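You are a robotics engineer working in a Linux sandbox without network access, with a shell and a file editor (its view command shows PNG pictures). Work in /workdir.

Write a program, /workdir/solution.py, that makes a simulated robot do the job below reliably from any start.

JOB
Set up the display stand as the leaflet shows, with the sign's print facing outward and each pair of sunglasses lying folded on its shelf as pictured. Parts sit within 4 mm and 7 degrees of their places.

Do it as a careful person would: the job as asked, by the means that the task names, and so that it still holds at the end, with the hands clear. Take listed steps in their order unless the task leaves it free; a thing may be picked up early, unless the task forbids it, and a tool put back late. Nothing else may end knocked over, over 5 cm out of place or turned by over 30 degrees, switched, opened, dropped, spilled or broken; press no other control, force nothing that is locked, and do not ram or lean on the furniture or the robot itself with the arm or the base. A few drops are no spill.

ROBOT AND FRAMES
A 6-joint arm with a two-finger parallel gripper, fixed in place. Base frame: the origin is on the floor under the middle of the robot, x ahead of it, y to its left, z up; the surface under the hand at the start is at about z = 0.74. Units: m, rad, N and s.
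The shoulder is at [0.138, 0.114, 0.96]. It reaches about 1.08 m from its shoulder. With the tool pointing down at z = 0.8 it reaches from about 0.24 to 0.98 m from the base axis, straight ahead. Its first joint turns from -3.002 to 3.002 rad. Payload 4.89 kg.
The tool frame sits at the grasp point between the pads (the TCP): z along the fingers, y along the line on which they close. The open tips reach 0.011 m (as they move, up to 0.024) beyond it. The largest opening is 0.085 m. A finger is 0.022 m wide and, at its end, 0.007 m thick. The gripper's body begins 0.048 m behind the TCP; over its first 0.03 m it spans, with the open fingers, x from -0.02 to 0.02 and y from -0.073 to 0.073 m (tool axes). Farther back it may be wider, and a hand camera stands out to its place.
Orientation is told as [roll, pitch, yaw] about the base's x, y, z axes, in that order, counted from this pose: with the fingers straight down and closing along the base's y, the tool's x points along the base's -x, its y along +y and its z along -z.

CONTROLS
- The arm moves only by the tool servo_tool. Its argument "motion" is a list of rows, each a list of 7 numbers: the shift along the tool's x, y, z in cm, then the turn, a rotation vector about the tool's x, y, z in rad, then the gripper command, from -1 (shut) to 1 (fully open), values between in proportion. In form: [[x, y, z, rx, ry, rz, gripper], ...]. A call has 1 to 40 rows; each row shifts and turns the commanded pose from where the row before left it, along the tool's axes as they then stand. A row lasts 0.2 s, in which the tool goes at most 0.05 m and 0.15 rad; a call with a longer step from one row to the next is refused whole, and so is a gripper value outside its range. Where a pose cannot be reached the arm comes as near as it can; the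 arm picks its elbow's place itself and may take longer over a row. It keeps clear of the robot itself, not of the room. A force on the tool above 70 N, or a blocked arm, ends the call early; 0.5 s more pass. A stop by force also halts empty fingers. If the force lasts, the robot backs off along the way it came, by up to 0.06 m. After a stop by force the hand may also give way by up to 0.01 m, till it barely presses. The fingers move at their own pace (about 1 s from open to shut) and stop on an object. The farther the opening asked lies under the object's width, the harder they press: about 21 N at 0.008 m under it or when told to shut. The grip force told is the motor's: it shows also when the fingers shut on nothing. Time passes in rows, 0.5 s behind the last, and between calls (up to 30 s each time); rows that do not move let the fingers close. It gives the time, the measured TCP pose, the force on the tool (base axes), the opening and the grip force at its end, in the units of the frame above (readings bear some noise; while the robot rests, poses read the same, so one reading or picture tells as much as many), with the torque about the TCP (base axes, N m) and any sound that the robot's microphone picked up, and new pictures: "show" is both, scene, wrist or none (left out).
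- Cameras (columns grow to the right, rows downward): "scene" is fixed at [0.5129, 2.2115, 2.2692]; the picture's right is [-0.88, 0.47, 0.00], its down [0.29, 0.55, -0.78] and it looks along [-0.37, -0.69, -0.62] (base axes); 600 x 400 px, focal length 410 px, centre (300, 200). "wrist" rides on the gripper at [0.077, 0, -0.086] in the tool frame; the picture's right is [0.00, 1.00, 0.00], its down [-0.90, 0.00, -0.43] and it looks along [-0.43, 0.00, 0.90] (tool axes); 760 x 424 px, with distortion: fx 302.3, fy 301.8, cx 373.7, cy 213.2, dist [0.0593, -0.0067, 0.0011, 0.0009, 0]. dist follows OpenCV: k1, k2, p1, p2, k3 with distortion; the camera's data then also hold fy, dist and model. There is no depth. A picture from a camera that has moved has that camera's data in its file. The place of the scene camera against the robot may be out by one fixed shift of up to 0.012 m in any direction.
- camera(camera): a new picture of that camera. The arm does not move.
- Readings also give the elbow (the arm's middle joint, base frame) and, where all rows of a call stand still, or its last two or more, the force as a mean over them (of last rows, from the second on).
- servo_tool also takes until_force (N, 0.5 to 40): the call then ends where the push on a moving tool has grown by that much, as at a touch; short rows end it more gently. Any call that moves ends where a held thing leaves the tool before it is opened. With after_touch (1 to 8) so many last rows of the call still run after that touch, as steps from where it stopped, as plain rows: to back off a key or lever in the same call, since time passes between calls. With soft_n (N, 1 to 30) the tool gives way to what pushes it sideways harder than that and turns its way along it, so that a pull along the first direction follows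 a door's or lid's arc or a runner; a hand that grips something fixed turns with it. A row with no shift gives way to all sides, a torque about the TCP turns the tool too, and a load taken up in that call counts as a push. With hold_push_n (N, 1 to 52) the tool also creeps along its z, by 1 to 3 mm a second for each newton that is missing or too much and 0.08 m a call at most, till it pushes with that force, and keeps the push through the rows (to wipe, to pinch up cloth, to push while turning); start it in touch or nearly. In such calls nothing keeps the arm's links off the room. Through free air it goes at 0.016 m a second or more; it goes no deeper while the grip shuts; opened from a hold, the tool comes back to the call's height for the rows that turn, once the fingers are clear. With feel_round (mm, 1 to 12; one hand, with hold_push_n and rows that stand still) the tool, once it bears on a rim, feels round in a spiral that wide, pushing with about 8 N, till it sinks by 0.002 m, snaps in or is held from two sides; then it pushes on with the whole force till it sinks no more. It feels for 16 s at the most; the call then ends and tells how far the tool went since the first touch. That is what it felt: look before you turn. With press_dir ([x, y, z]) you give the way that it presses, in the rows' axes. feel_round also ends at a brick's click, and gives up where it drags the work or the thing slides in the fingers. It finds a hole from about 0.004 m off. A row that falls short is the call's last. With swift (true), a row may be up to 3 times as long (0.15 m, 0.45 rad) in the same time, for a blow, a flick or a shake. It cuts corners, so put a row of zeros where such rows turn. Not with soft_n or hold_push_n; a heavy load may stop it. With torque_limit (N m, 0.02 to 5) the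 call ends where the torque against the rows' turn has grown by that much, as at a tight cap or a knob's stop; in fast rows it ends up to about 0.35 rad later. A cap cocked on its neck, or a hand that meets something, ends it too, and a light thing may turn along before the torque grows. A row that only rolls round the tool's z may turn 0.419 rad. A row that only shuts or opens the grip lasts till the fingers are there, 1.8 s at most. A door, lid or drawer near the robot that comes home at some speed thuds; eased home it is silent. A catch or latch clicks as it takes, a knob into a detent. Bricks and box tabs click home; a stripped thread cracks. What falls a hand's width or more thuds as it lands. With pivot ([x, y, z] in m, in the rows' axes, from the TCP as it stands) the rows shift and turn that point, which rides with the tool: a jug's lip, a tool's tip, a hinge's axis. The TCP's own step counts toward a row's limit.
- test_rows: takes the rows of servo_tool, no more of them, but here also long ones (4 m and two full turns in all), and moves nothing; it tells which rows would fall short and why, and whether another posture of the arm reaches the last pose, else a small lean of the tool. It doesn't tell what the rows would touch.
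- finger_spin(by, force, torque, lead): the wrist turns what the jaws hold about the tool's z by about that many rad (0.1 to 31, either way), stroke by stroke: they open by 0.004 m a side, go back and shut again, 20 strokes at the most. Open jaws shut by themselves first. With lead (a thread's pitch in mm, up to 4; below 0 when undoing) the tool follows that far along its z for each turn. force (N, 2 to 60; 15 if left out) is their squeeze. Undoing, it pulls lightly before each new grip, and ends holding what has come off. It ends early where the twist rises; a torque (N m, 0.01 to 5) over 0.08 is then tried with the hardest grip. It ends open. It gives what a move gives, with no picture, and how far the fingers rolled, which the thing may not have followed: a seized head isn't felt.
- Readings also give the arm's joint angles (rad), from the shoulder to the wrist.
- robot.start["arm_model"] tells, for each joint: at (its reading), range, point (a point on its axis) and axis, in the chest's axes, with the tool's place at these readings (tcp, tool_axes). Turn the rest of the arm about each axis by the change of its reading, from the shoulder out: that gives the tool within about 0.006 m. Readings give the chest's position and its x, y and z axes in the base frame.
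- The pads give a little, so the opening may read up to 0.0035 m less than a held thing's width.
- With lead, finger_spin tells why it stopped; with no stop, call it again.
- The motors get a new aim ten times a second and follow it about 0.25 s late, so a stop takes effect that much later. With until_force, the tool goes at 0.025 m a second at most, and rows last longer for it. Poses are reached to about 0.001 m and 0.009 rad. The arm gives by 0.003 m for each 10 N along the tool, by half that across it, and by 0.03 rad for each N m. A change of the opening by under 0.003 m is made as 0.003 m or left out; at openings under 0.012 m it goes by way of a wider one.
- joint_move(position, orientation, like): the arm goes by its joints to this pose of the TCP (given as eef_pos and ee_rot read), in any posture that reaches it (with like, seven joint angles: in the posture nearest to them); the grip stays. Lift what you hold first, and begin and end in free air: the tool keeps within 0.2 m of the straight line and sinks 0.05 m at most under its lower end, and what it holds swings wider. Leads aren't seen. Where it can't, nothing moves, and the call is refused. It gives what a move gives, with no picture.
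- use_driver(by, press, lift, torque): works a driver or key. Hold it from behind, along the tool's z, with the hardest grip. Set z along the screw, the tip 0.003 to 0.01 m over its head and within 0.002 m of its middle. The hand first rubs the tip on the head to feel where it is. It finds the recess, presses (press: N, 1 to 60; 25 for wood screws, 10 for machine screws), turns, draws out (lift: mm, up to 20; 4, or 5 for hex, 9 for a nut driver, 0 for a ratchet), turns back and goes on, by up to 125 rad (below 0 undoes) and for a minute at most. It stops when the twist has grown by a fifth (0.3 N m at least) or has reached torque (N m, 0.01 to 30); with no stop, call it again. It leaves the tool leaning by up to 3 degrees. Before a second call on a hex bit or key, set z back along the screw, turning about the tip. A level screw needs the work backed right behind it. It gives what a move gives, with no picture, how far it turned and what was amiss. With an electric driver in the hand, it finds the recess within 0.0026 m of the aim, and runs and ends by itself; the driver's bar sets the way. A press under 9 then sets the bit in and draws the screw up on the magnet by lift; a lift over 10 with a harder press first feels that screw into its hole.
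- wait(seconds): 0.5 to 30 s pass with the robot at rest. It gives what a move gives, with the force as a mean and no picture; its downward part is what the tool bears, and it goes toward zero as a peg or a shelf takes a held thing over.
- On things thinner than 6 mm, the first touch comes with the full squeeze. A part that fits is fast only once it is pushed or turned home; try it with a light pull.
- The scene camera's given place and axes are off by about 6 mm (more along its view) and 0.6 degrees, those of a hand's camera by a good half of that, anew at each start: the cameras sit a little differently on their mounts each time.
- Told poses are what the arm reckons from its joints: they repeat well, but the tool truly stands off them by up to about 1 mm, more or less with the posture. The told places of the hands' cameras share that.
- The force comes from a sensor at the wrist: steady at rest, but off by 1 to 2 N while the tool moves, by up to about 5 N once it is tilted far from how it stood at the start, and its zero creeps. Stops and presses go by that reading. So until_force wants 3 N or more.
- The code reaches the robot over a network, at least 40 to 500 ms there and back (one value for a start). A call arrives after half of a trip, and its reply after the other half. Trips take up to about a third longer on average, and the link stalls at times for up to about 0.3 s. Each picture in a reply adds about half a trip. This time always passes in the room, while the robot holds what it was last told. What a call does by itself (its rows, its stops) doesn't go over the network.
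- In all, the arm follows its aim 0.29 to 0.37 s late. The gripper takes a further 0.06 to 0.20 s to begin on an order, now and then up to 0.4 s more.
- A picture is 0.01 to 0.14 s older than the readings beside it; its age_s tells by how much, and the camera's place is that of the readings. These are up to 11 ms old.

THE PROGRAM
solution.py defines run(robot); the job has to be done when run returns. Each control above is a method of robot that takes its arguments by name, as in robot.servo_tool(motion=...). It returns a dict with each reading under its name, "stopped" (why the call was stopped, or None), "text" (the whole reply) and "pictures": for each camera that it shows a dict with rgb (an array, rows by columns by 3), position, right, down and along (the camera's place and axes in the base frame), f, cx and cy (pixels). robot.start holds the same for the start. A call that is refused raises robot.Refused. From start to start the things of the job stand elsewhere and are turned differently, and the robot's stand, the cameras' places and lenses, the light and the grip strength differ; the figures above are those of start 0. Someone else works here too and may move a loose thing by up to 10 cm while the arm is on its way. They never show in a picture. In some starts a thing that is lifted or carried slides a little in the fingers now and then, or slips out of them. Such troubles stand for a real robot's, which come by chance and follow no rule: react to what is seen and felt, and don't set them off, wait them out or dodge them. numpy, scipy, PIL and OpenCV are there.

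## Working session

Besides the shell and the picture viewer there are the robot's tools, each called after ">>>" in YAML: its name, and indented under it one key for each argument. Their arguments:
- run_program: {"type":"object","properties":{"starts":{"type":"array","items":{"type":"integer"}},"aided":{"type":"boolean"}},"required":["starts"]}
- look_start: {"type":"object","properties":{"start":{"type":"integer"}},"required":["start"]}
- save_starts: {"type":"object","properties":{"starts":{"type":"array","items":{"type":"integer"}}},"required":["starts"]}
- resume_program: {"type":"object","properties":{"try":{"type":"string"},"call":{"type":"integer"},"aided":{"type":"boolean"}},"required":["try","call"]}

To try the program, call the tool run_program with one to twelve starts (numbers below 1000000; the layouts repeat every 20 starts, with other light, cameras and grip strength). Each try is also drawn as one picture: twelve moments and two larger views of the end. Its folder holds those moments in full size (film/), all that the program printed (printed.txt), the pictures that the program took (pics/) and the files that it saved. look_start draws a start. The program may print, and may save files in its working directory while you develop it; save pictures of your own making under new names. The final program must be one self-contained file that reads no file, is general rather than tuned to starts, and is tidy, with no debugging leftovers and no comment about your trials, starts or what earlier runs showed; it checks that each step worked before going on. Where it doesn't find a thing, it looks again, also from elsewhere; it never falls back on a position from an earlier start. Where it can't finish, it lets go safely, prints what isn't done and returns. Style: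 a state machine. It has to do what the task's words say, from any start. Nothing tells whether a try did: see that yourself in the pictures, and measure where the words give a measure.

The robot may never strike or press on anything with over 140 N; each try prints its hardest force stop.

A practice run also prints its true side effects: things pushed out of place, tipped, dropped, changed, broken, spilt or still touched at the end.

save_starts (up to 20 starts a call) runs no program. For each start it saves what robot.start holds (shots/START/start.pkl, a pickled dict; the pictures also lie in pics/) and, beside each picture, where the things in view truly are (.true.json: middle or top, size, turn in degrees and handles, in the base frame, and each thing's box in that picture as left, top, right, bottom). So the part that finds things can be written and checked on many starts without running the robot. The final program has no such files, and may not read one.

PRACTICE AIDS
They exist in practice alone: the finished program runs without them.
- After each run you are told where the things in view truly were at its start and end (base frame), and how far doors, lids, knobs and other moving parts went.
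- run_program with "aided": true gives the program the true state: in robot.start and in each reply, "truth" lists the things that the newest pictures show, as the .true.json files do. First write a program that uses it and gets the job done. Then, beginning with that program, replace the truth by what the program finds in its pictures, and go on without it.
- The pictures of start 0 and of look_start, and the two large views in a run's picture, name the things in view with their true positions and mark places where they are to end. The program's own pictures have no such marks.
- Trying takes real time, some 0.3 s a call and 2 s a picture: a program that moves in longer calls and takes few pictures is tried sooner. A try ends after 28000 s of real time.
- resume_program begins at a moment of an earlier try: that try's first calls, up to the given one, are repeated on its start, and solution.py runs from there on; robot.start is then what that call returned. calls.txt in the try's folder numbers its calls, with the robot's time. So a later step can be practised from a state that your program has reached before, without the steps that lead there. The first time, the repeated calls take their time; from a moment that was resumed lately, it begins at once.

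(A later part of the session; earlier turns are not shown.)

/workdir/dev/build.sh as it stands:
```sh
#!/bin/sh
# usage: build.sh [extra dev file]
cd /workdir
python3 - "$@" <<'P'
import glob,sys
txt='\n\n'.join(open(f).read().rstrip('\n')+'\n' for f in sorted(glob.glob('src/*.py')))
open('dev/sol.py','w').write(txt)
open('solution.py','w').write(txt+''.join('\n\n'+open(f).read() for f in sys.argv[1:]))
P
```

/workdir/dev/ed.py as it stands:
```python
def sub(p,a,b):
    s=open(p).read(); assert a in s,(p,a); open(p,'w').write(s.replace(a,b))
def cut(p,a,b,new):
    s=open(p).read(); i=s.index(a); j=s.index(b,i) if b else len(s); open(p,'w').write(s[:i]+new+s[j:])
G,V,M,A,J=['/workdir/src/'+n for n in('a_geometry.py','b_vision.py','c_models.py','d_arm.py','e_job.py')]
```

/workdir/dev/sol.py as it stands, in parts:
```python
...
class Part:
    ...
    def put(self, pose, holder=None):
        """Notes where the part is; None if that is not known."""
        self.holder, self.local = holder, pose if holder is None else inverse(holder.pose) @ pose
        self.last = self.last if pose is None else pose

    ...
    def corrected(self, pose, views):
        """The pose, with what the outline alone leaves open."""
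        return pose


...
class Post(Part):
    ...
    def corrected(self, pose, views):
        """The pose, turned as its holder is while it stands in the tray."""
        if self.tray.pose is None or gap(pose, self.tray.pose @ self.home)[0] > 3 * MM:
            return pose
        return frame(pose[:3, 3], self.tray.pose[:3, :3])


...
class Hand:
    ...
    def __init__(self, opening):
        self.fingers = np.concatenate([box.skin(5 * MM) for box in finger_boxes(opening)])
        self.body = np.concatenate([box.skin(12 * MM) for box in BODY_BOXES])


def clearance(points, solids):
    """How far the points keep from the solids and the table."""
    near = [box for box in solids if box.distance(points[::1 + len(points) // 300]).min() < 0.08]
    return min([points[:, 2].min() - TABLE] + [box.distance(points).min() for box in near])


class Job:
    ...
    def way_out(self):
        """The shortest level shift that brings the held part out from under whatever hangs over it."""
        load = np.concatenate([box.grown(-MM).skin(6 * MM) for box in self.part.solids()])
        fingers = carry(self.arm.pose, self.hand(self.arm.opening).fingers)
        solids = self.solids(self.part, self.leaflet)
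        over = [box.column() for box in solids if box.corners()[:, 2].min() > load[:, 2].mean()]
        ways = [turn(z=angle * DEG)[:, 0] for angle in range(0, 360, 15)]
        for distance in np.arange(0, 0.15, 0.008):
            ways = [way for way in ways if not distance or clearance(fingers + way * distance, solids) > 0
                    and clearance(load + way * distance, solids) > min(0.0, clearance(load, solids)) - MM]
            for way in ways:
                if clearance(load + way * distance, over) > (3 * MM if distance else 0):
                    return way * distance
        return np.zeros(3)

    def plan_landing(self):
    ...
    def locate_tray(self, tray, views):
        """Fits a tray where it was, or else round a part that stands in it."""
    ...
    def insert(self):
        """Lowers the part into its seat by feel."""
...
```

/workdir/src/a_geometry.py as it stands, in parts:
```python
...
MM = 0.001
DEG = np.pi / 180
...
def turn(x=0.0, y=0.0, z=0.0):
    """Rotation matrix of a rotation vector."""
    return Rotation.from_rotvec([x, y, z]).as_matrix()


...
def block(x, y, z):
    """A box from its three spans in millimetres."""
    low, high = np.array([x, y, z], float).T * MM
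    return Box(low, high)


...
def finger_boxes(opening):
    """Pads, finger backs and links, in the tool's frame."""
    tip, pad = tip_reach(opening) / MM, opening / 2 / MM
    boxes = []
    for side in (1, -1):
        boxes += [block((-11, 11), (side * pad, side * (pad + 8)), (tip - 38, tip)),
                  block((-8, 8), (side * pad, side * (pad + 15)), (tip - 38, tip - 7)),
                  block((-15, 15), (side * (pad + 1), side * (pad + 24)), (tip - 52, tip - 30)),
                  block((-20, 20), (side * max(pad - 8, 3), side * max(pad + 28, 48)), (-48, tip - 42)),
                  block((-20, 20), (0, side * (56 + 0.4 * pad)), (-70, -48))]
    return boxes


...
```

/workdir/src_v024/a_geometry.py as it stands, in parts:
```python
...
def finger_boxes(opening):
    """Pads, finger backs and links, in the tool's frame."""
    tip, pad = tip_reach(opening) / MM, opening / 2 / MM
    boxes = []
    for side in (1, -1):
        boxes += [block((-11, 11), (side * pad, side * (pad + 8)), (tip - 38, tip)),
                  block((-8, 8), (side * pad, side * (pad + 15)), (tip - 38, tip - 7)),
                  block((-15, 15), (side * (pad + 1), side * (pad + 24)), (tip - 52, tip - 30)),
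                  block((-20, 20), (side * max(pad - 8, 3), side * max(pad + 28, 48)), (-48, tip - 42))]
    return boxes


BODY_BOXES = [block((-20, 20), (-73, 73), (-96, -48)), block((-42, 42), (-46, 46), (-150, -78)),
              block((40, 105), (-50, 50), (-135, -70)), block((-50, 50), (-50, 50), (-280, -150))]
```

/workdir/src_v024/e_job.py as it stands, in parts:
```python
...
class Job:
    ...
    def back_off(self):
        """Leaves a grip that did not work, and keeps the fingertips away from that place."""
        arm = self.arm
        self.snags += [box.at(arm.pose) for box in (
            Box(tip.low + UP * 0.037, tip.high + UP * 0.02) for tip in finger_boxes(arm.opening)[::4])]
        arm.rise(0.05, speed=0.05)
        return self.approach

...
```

```bash
cd /workdir && sed -n 300,700p src/e_job.py
```

```text
        floors += [shelf.heights(shelf.pose)[1] for shelf in self.shelves if shelf.holder is self.base]
        ways = [part, *part.falls]
        yield [(way, [rest for floor in floors for rest in part.lying(floor, 360, 6, way.lean)], 1.2) for way in ways]
        leans = [turn(*axis * angle * DEG) for axis in np.eye(3)[:2] for angle in (-40, -25, -12, 12, 25, 40)]
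        yield [(way, [rest for lean in leans for floor in floors[:3:2] for rest in
                      part.lying(floor, 360, 8, lean @ way.lean)], 1.5) for way in ways]

    def locate(self, part, chart):
        """Searches a chart for a loose part, which is likelier near its last place and may lie in any way."""
        alike = [box for other in self.parts if type(other) is type(part) in (Post, Shelf) for box in other.solids()]
        known = self.solids(self.leaflet) + [box.at(self.leaflet.pose) for box in self.leaflet.strips]
        chart.ignore([(box.corners()[:, 2].max(), box) for box in known] + [(2, box.grown(2 * MM)) for box in alike])

        def merit(fit):
            far = 0 if part.last is None else ramp(gap(fit.pose, part.last)[0], 0.12, 0.4)
            within = np.linalg.norm(fit.pose[:2, 3]) < 1.02
            return chart.rate(part.way(fit.pose).marks, fit.pose) * fit.quality * (1 - 0.25 * far) * within

        best, found, expected = 0.45, None, None
        if ("insert", part) in self.tries:
            expected = part.seat()
        elif ("bring", part) not in self.tries and part.tray and part.tray.pose is not None:
            expected = part.tray.pose @ part.home
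        if expected is not None:
            fit = self.refit_loose(part, chart.views, expected, 0.6)
            best, found = (fit.quality, fit) if fit.quality > 0.62 else (best, None)
        for number, guesses in enumerate(self.guesses(part)):
            if found and number and ("approach", part) not in self.tries or best > 0.68 and number > 1:
                break
            for way, rests, share in guesses:
                for score, pose in chart.search(way.marks, rests, 4):
                    for angle in ((0, 30, 60) if way in self.posts else (0,)) if score > max(best - 0.1, 0.52) else ():
                        fit = self.refit_loose(part, chart.views, pose @ frame(rot=turn(z=angle * DEG)), share)
                        if merit(fit) > best + 0.015 * number:
                            best, found = merit(fit), fit
        if found:
            part.put(found.pose)
            note("found", part, found, extra="merit %.2f slant %.0f" % (best, slant(found.pose) / DEG))

    def take_stock(self, chart):
        """Finds the loose parts that a chart covers or that are missing, and then the trays."""
        loose = [part for part in self.glasses + self.shelves + [self.sign] + self.posts[::-1]
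                 if part.holder is None and (part.last is None or chart.covers(part.last))]
        for part in loose:
            if part.pose is not None:
                fit = self.refit_loose(part, chart.views)
                part.put(fit.pose if fit.quality > 0.65 else part.pose if fit.shown < 0.3 else None)
        for part in loose:
            if part.pose is None:
                self.locate(part, chart)
            if part.tray and part.tray.pose is None:
                self.locate_tray(part.tray, chart.views)
        for tray in self.trays:
            if tray.pose is not None and chart.covers(tray.pose, 0.1):
                self.locate_tray(tray, chart.views)

    # ------------------------------------------------------------ states: getting to know the table

    def find_base(self):
        """Looks down on the table ahead and to both sides until the base shows."""
        base, ahead, views = self.base, heading(self.arm.pose[:3, 3]), []
        self.arm.rise(max(0.0, 1.1 - self.arm.pose[2, 3]))
        for radius, sides in ((0.57, (0, -40, 40)), (0.72, (0, -40, 40)), (0.57, (70, -70))):
            for side in sides:
                views.append(self.overlook(ahead + side * DEG, radius))
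                self.arm.camera.balance(views)
                chart = Chart(views[-1:], views[-1].eye, 0.55, 4 * MM)
                for _, pose in chart.search(base.marks, base.rests, 4):
                    fit = self.refit(base, chart.views, (10, 10, 6, 0.5, 0.5, 4), pose)
                    note("base?", base, fit, old=pose)
                    if fit.quality > 0.8 and fit.shown > 0.5:
                        base.put(fit.pose)
                        return self.learn_camera
        return self.give_up

    def learn_camera(self):
        """Surveys the table, then learns the camera's seat from views all round the base."""
        if not self.may_try("learn", 3):
            return self.give_up
        camera, base = self.arm.camera, self.base
        camera.mount = CAMERA_MOUNT
        views = self.sweep()
        camera.balance(views)
        chart = Chart(views, base.pose[:3, 3], 0.55, 4 * MM)
        self.leaflet.put(chart.search(self.leaflet.marks, self.leaflet.rests, 1)[0][1])
        base.put(chart.search(base.marks, base.rests, 1)[0][1])
        top = carry(base.pose, UP * base.TOP * MM)
        for yaw, tilt, distance in ((90, 25, 0.27), (0, 30, 0.25), (0, 0, 0.3), (-90, 25, 0.27), (-160, 10, 0.27)):
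            views.append(self.view_from(viewpoint(top, distance, heading(top) + yaw * DEG, tilt * DEG)))
        fits = [self.refit(base, [view], (10, 10, 6, 0.5, 0.5, 4)) for view in views]
        good = [i for i, fit in enumerate(fits) if fit.quality > 0.7 and fit.shown > 0.4]
        if len(views) - 5 not in good[-5:-4]:
            return self.learn_camera
        fit = calibrate(camera, base.edges, [views[i] for i in good], [fits[i].pose for i in good])
        note("calibrated", base, fit)
        if fit.quality < 0.7:
            return self.learn_camera
        base.put(fit.pose)
        fit = self.refit(self.leaflet, views, (8, 8, 0.5, 0, 0, 2))
        note("leaflet", self.leaflet, fit)
        self.leaflet.put(fit.pose if fit.quality > 0.5 else self.leaflet.pose)
        chart = Chart(views, base.pose[:3, 3], 0.55, 4 * MM)
        self.clearings = chart.clearings(TABLE)
        self.take_stock(chart)
        places, room = self.clearings
        middles = [thing.pose[:2, 3] for thing in [base] + self.parts if thing.pose is not None]
        self.arm.keep_within([places[room > 0.012, :2]], middles + [np.zeros(2)], 0.29)
        return self.choose

    def survey(self):
        """Looks over the whole table again."""
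        if not self.may_try("survey", 3):
            return self.give_up
        self.arm.set_opening(MAX_OPENING)
        views = self.sweep()
        self.locate_stand(views)
        self.take_stock(Chart(views, self.base.pose[:3, 3], 0.55, 4 * MM))
        return self.choose

    def seek(self):
        """Looks for the part round the place where it last was."""
        if not self.may_try("seek", 12):
            return self.give_up
        spot = np.array([*self.part.last[:2, 3], BASE_TOP])
        self.snags = []
        self.travel(shifted(self.arm.aim, UP * 0.04))
        self.arm.set_opening(MAX_OPENING)
        views = self.look_round(spot)
        self.part.put(None)
        if gap(frame(spot), self.base.pose)[0] < 0.2:
            self.locate_stand(views)
        self.take_stock(Chart(views, spot, 0.16, 3 * MM))
        return self.choose

    # ------------------------------------------------------------ states: one part after the other

    def choose(self):
        """Takes up the leaflet's next step."""
        for part in self.parts:
            if part.holder is None and self.seated(part, 1 + 0.3 * (self.tries.get(("insert", part), 0) > 2)):
                part.put(part.pose, self.base)
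        part = next((part for part in self.parts if part.holder is not self.base), None)
        if part is not self.part:
            self.part, self.snags = part, []
        if part is None:
            return self.inspect
        if part in self.shelves and ("approach", part) not in self.tries:
            self.deal_shelves()
        return self.survey if part.pose is None else self.approach

    def deal_shelves(self):
        """The shelves are all alike: the next one is the one that is easiest to take."""
        waiting = [shelf for shelf in self.shelves if shelf.holder is None]
        found = [shelf.pose for shelf in waiting if shelf.pose is not None]

        def deal(first):
            for shelf, pose in zip(waiting, found[first:] + found[:first] + [None] * len(waiting)):
                shelf.put(pose)
            return self.plan(self.part, self.part.pose)[0]

        if found:
            deal(min(range(len(found)), key=deal))

    def approach(self):
        """Looks at the part from one side of its grip and from just above it."""
        if not self.may_try("approach", 16):
            return self.give_up
        part = self.part
        cost, self.grip, self.twin = self.plan(part, part.pose)
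        note("plan", part, extra="%s %.1f" % (self.grip and self.grip.lands, cost))
        if cost > 20:
            return self.seek if self.grip else self.nudge
        self.arm.set_opening(self.grip.opening)
        self.views = []
        for aside, above, share in ((0.06, 0.06, (1, 1, 0.2, 0.2, 0.2, 1)), (0, 0.012, 1)):
            pick = part.pose @ self.grip.pose
            tips = carry(pick, self.hand(self.grip.opening).fingers)[:, 2].min()
            lift, solids, points = part.heights(part.pose)[1] + above - tips, self.solids(), self.bulk()
            poses = [pick @ frame([0, side, -lift]) for side in (aside, -aside)] if aside else [shifted(pick, UP * lift)]
            pose = max(poses, key=lambda pose: clearance(carry(pose, points), solids))
            self.views.append(self.view_from(pose))
            fit = self.refit_loose(part, self.views, share=share)
            note("near", part, fit)
            if fit.latest < part.proof:
                return self.seek
            turned = gap(part.pose, fit.pose)[1]
            part.put(fit.pose)
            if turned > 25 * DEG:
                return self.choose
        return self.grasp

    def grasp(self):
        """Comes down round the part, shuts the fingers and lifts it out."""
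        arm, part, grip = self.arm, self.part, self.grip
        pick, unladen = part.pose @ grip.pose, arm.weight
        above = shifted(pick, UP * (arm.aim[2, 3] - pick[2, 3]))
        if not arm.move(above, pick, speed=0.025, until_force=5) and gap(arm.pose, pick)[0] > 2.5 * MM:
            note("bumped", part, extra=arm.reading["text"])
            return self.back_off
        fit = self.refit_loose(part, self.views + [self.look()], share=0.4)
        self.unladen = max(unladen, arm.weight)
        note("between", part, fit)
        if fit.latest < part.proof:
            return self.back_off
        part.put(fit.pose)
        distance, angle = gap(pick, part.pose @ grip.pose)
        if distance > 0.7 * MM or angle > DEG:
            arm.move(part.pose @ grip.pose, speed=0.02, until_force=5)
        arm.set_opening(0)
        note("gripped", part, extra=(arm.opening, arm.reading["finger_force"], arm.reading["ft_force"]))
        if not self.holding():
            arm.set_opening(grip.opening)
            return self.back_off
        self.hold = grip.squared(inverse(arm.pose) @ part.pose)
        return self.lift

    def lift(self):
        """Lifts the part out, unless it pulls on something."""
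        arm, part, start = self.arm, self.part, self.arm.aim
        part.put(arm.pose @ self.hold, arm)
        for height, speed in ((6 * MM, 0.02), (0.028, 0.04)):
            arm.rise(height, speed=speed)
            if not self.holding():
                return self.lost
            if arm.weight - self.unladen > 3.2:
                note("STUCK", part, extra=arm.weight - self.unladen)
                arm.move(shifted(arm.aim, UP * (start[2, 3] - arm.aim[2, 3])), speed=0.02, until_force=12)
                part.put(part.pose)
                arm.set_opening(self.grip.opening)
                return self.seek
            aside = self.way_out()
            if aside.any():
                note("way out", part, extra=aside)
                arm.move(shifted(arm.aim, aside), speed=0.02, until_force=6)
        if self.grip.lands is not None:
            return self.put_aside
        return self.bring if self.refit_held(self.look()) or not self.may_try("doubt", 1) else self.put_aside

    def back_off(self):
        """Leaves a grip that did not work, and keeps the fingertips away from that place."""
        arm = self.arm
        self.snags += [Box(tip.low + UP * 0.035, tip.high, arm.pose).column()
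                       for tip in finger_boxes(arm.opening)[::5]]
        arm.rise(0.05, speed=0.05)
        return self.approach

    def bring(self):
        """Carries the part to just beside its seat and looks at both."""
        if not self.may_try("bring", 14):
            return self.give_up
        part = self.part
        stand, goal = self.base.pose, self.goal()
        aside = unit((goal @ inverse(part.local))[:3, 0] * [1, 1, 0]) * -0.016
        arrived = self.travel(shifted(goal, UP * (part.depth + 0.025) + aside) @ inverse(part.local), speed=0.15)
        if not self.holding():
            return self.lost
        if not arrived:
            self.arm.rise(0.04)
            return self.find_stand
        view = self.look()
        if not self.refit_held(view) and self.may_try("doubt", 2):
            return self.put_aside
        view.load = [box.at(view.tool).grown(2 * MM) for box in self.load()]
        if not self.refit_stand([view]) and self.may_try("find stand", 2):
            return self.find_stand
        if gap(stand, self.base.pose)[0] > 4 * MM:
            return self.bring
        return self.touch_down if part.support is self.base else self.insert

    def find_stand(self):
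        """Looks for the stand from farther away, with the part still in the hand."""
        views = self.look_round(self.base.pose[:3, 3], 0.42)
        if not self.holding():
            return self.lost
        return self.bring if self.locate_stand(views) else self.put_aside

    def touch_down(self):
        """Stands a post or the sign on the base: the touch tells how far it sticks out, the picture how it leans."""
        arm, part = self.arm, self.part
        top = self.base.heights(self.base.pose)[1]
        arm.rise(top - part.heights(part.pose)[0] - 0.015, speed=0.012, until_force=4)
        if not self.holding():
            return self.lost
        view = self.look()
        touching = shifted(part.pose, UP * (top - part.heights(part.pose)[0]))
        fit = self.refit(part, [view], (0.5, 0.5, 0.3, 0.5, 1.5, 1), touching,
                         axes=view.tool[:3, :3], about=carry(view.tool, UP * 5 * MM))
        note("touch", part, fit, view.tool)
        part.put(fit.pose if fit.quality > 0.6 else touching, arm)
        self.hold = part.local
        self.refit_stand([view])
        arm.rise(4 * MM, speed=0.02)
        return self.insert

    def insert(self):
        """Lowers the part into its seat by feel."""
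        arm, part = self.arm, self.part
        if not self.may_try("insert", 8):
            return self.give_up
        home = self.goal() @ inverse(part.local)
        over = shifted(home, UP * (part.depth + 4 * MM))
        arm.move(shifted(over, UP * max(0.0, arm.aim[2, 3] - over[2, 3])), over, speed=0.025, until_force=6)
        short, felt = np.inf, not part.depth
        for _ in range(6):
            before = short
            beyond, force = (6 * MM, 9) if part.depth else (0.5 * MM, 4)
            arm.move(shifted(home, -UP * beyond), speed=0.008, until_force=force)
            if not self.holding():
                return self.lost
            short = arm.pose[2, 3] - home[2, 3]
            note("down", part, extra=(np.float64(round(short / MM, 1)), arm.reading["ft_force"], bool(arm.reading["stopped"])))
            if short < 2.5 * MM or before - short < MM and (felt or short < part.depth / 2):
                break
            if before - short < MM:
                felt = True
                arm.send([np.zeros(6)] * 4, hold_push_n=10, feel_round=3, press_dir=(-arm.aim[2, :3]).tolist())
                note("felt", part, extra=(arm.reading.get("the tool went since the first touch"), bool(arm.reading["stopped"])))
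                home[:2, 3] = arm.pose[:2, 3]
        missed = short < -4.5 * MM and not arm.reading["stopped"]
        if short < max(part.depth / 2, 6 * MM) and not missed:
            return self.release
        arm.rise(0.025, speed=0.04)
        return self.bring if self.tries["insert", part] % 2 else self.put_aside

    def release(self):
        """Lets go, draws back and looks at how the part sits."""
        arm, part = self.arm, self.part
        part.put(part.pose)
        arm.set_opening(self.grip.release)
        arm.rise(0.085)
        view = self.look()
        self.refit_stand([view])
        goal = self.goal()
        if isinstance(part, Post):
            foot = carry(goal, UP * (10 - part.top) * MM)
            fit = self.refit(part, [view], (0.3, 0.3, 1, 1.5, 1.5, 2), goal, about=foot)
        else:
            fit = self.refit(part, [view], (2, 2, 1, 1.5, 1.5, 2), goal)
        note("placed", part, fit, goal, old=goal)
        part.put(fit.pose)
        return self.choose if fit.quality > 0.65 and self.seated(part) else self.seek

    # ------------------------------------------------------------ states: mishaps and the end

    def lost(self):
        """The part has left the fingers."""
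        note("LOST", self.part, extra=self.arm.reading["text"])
        self.part.put(frame([*self.part.pose[:2, 3], TABLE], self.part.pose[:3, :3]))
        return self.seek

    def put_aside(self):
        """Sets the held part down to take it afresh; a fallen one is turned towards upright on the way."""
        self.set_down()
        return self.seek

    def nudge(self):
        """Pushes a part that cannot be taken as it lies, just under its top and towards its underside."""
        arm, part, opening = self.arm, self.part, 0.06
        corners = np.concatenate([box.corners() for box in part.solids()])
        way = -unit(part.pose[:3, 2] * [1, 1, 0])
        along = (corners - part.pose[:3, 3]) @ way
        middle = part.pose[:3, 3] * [1, 1, 0] + UP * (corners[:, 2].max() - 8 * MM + tip_reach(opening))
        rot = min((turn(z=heading(side * way)) @ FINGERS_DOWN for side in (1, -1)),
                  key=lambda rot: abs(posture(frame(middle, rot))[1]))
        start, end = (frame(middle + way * share, rot) for share in (along.min() - 0.015, along.max() - 0.008))
        self.travel(shifted(start, UP * 0.04))
        arm.set_opening(opening)
        arm.move(start, end, speed=0.02, until_force=6)
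        note("nudged", part, extra=arm.reading["text"])
        return self.seek

    def inspect(self):
        """Looks the finished stand over; whatever is not in its place is taken up again."""
        self.arm.set_opening(MAX_OPENING)
        views = self.look_round(self.base.pose[:3, 3] + UP * 0.07)
        self.locate_stand(views)
        for part in self.shelves + self.glasses:
            fit = self.refit(part, views, (2, 2, 0.1, 0.1, 0.1, 2))
            note("final", part, fit, part.seat(), old=min(part.alike(part.seat()), key=lambda s: gap(s, fit.pose)[1]))
            part.put(fit.pose, self.base)
            if fit.quality < 0.5 or not self.seated(part, 1.3):
                self.part = part
                part.put(part.pose)
                return self.seek
        return self.park

    def give_up(self):
        if self.held():
            self.set_down()
        print("Not done:", ", ".join(part.name for part in self.parts if part.holder is not self.base))
        return self.park

    def park(self):
        """Lifts the hand clear of everything."""
        self.arm.rise(max(0.0, 1.05 - self.arm.aim[2, 3]))


def run(robot):
    Job(robot).run()
```

```bash
cd /workdir && python3 - <<'P'
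import sys; sys.path.insert(0,'dev')
from ed import *
sub(G,"""(-48, tip - 42)),
                  block((-20, 20), (0, side * (56 + 0.4 * pad)), (-70, -48))]
    return boxes
""","""(-48, tip - 42))]
    return boxes


def knuckle_box(opening):
    half = 56 + 0.2 * opening / MM
    return block((-20, 20), (-half, half), (-70, -48))
""")
sub(J,"for box in finger_boxes(opening)])\n        self.body","for box in finger_boxes(opening) + [knuckle_box(opening)]])\n        self.body")
sub(J,"finger_boxes(arm.opening)[::5]","finger_boxes(arm.opening)[::4]")
sub(J,"""                self.locate_tray(part.tray, chart.views)
        for tray""","""                self.locate_tray(part.tray, chart.views)
                if part.pose is not None:
                    part.put(part.corrected(part.pose, chart.views))
        for tray""")
sub(J,"""        ways = [turn(z=angle * DEG)[:, 0] for angle in range(0, 360, 15)]
        for distance in np.arange(0, 0.15, 0.008):
            ways = [way for way in ways if not distance or clearance(fingers + way * distance, solids) > 0
                    and clearance(load + way * distance, solids) > min(0.0, clearance(load, solids)) - MM]
            for way in ways:
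                if clearance(load + way * distance, over) > (3 * MM if distance else 0):
                    return way * distance
        return np.zeros(3)
""","""        ways = [turn(z=angle * DEG)[:, 0] for angle in range(0, 360, 15)] if clearance(load, over) < 0 else []
        tight = min(0.0, clearance(load, solids)) - MM
        for distance in np.arange(0.008, 0.15, 0.008):
            ways = [way for way in ways if clearance(fingers + way * distance, solids) > 0
                    and clearance(load + way * distance, solids) > tight]
            for way in ways:
                if clearance(load + way * distance, over) > 3 * MM:
                    return way * distance
        return np.zeros(3)
""")
P
dev/build.sh dev/harness.py; cat dev/t_leaf.py; cat dev/harness.py; time python3 dev/t_leaf.py 024_start23; time python3 dev/t_leaf.py 024_start24
```

```text
import sys
from replay import *
for run in sys.argv[1:]:
    S,job,cap=replay(run,True,28)
    c=[c for c in cap if c[1]=='leaflet'][0];f=c[3]
    T=[t for _,_,r in S.REC for t in r.get('truth') or [] if 'leaflet' in t['name']][0]
    g=lambda p:(np.round(S.carry(S.inverse(p),T['centre'])*1000,1),round((S.heading(p[:,0])/S.DEG-T['yaw']+45)%90-45,1))
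    print(run,'q%.2f s%.2f'%(f.quality,f.shown),'before',*g(f.args[1]),'after',*g(f.pose),flush=True)
    for l in S.LOG:
        if 'found' in l and ('post' in l or ' po ' in l or 'pos ' in l or 'sign' in l) and 'sh-' not in l: print('   ',l[:125])
import pickle
LOG = []
REC = []
def note(tag, part, fit=None, ref=None, extra='', old=None):
    line = '%3d %-10s %-8s' % (len(REC), tag, part.name.replace('shelf for the ', 'sh-')[:9])
    if fit is not None:
        line += ' q%.2f s%.2f' % (fit.quality, fit.shown)
        old = part.pose if old is None else old
        if tag in ('found', 'calibrated') or old is None:
            line += ' at %s yaw %.1f' % (np.round(fit.pose[:3, 3], 4), heading(fit.pose[:, 0]) / DEG)
        else:
            R = np.eye(3) if ref is None else ref[:3, :3]
            line += ' d%s r%s' % (np.round(R.T @ (fit.pose - old)[:3, 3] / MM, 1), np.round(R.T @ rotvec(fit.pose[:3, :3] @ old[:3, :3].T) / DEG, 1))
        line += truth_error(part, fit.pose)
    if isinstance(extra, str) and '\n' in extra:
        extra = ' | '.join(l for l in extra.split('\n') if l.split(':')[0] not in REC[-1][2] and 'joints allow' not in l)
    LOG.append(line + ' ' + str(extra))

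def things():
    t = REC[-1][2].get('truth') if REC else None
    if isinstance(t, dict):
        t = t.get('things', t)
        if isinstance(t, dict):
            t = [x for v in t.values() for x in (v.get('things', []) if isinstance(v, dict) else v)]
    return t or []

def truth_error(part, pose):
    key = 'shelf' if 'shelf' in part.name else part.name.split()[0]
    c = [t for t in things() if key in t['name'] and 'yaw' in t and ('tray' in t['name']) == ('tray' in part.name)]
    if not c:
        return ''
    t = min(c, key=lambda t: np.linalg.norm(np.array(t['centre']) - pose[:3, 3]))
    per = 360 / part.twins
    return ' E%s %.0f t%s' % (np.round(pose[:3, :3].T @ (pose[:3, 3] - t['centre']) / MM, 1),
                              (heading(pose[:, 0]) / DEG - t['yaw'] + per / 2) % per - per / 2, t['tilt'])

class Tap:
    def __init__(self, robot):
        self.robot, self.start, self.Refused = robot, robot.start, robot.Refused
    def __getattr__(self, name):
        def call(**kw):
            r = getattr(self.robot, name)(**kw)
            REC.append((name, kw, r))
            if r.get('stopped') and 'until_force' not in kw or 'out of reach' in r['text']:
                LOG.append('%3d !! %s %s' % (len(REC), r.get('stopped'), 'REACH' if 'out of reach' in r['text'] else ''))
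            return r
        return call

_run = run
def run(robot):
    np.set_printoptions(suppress=True)
    try:
        _run(Tap(robot))
    finally:
        open('log.txt', 'w').write('\n'.join(LOG) + '\n')
        pickle.dump((robot.start, REC), open('rec.pkl', 'wb'))
024_start23 q0.77 s0.61 before [  2.  100.3 133. ] 1.0 after [ -0.1  93.3 131.1] -0.0
     27 found      sign     q0.91 s0.57 at [ 0.4352 -0.2641  0.7755] yaw 172.0 E[-0.2  0.1 -0.5] -0 t0 merit 0.74 slant 0
     27 found      tall post q0.98 s0.65 at [0.5549 0.5136 0.8048] yaw 81.2 E[ 0.7 -0.8 -0.2] -3 t0 merit 0.78 slant 0
     27 found      post tray q0.75 s0.93 at [0.4598 0.4263 0.7394] yaw -96.3 E[  1.8  -1.  -11.6] -0 t0 
     27 found      medium po q0.85 s0.71 at [0.4726 0.5232 0.787 ] yaw -96.5 E[-0.3  0.6 -0. ] -0 t0 merit 0.85 slant 0
     27 found      short pos q0.72 s0.50 at [0.3899 0.5329 0.7691] yaw -93.9 merit 0.72 slant 0
024_start24 q0.88 s0.55 before [  1.9  82.8 133. ] 1.0 after [  0.3  93.5 131.3] 0.1
     27 found      sign     q0.89 s0.57 at [ 0.1924 -0.4831  0.7756] yaw 125.2 E[-0.3 -0.2 -0.4] -1 t0 merit 0.73 slant 0
     27 found      tall post q0.94 s0.65 at [ 0.8098 -0.0267  0.8054] yaw 9.9 E[-1.3 -0.5  0.4] -35 t0 merit 0.76 slant 0
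     27 found      post tray q0.83 s0.87 at [ 0.685  -0.0345  0.7405] yaw -134.9 E[ -0.3  -0.3 -10.5] 0 t0 
     27 found      medium po q1.00 s0.58 at [0.7536 0.0323 0.7872] yaw -134.9 E[-1.4  1.   0.2] 0 t0 merit 1.00 slant 0
     27 found      short pos q0.69 s0.50 at [0.694  0.0909 0.7708] yaw -134.9 merit 0.69 slant 0
real	0m14.530s
user	0m21.981s
sys	0m0.519s

real	0m15.067s
user	0m23.560s
sys	0m0.403s
```

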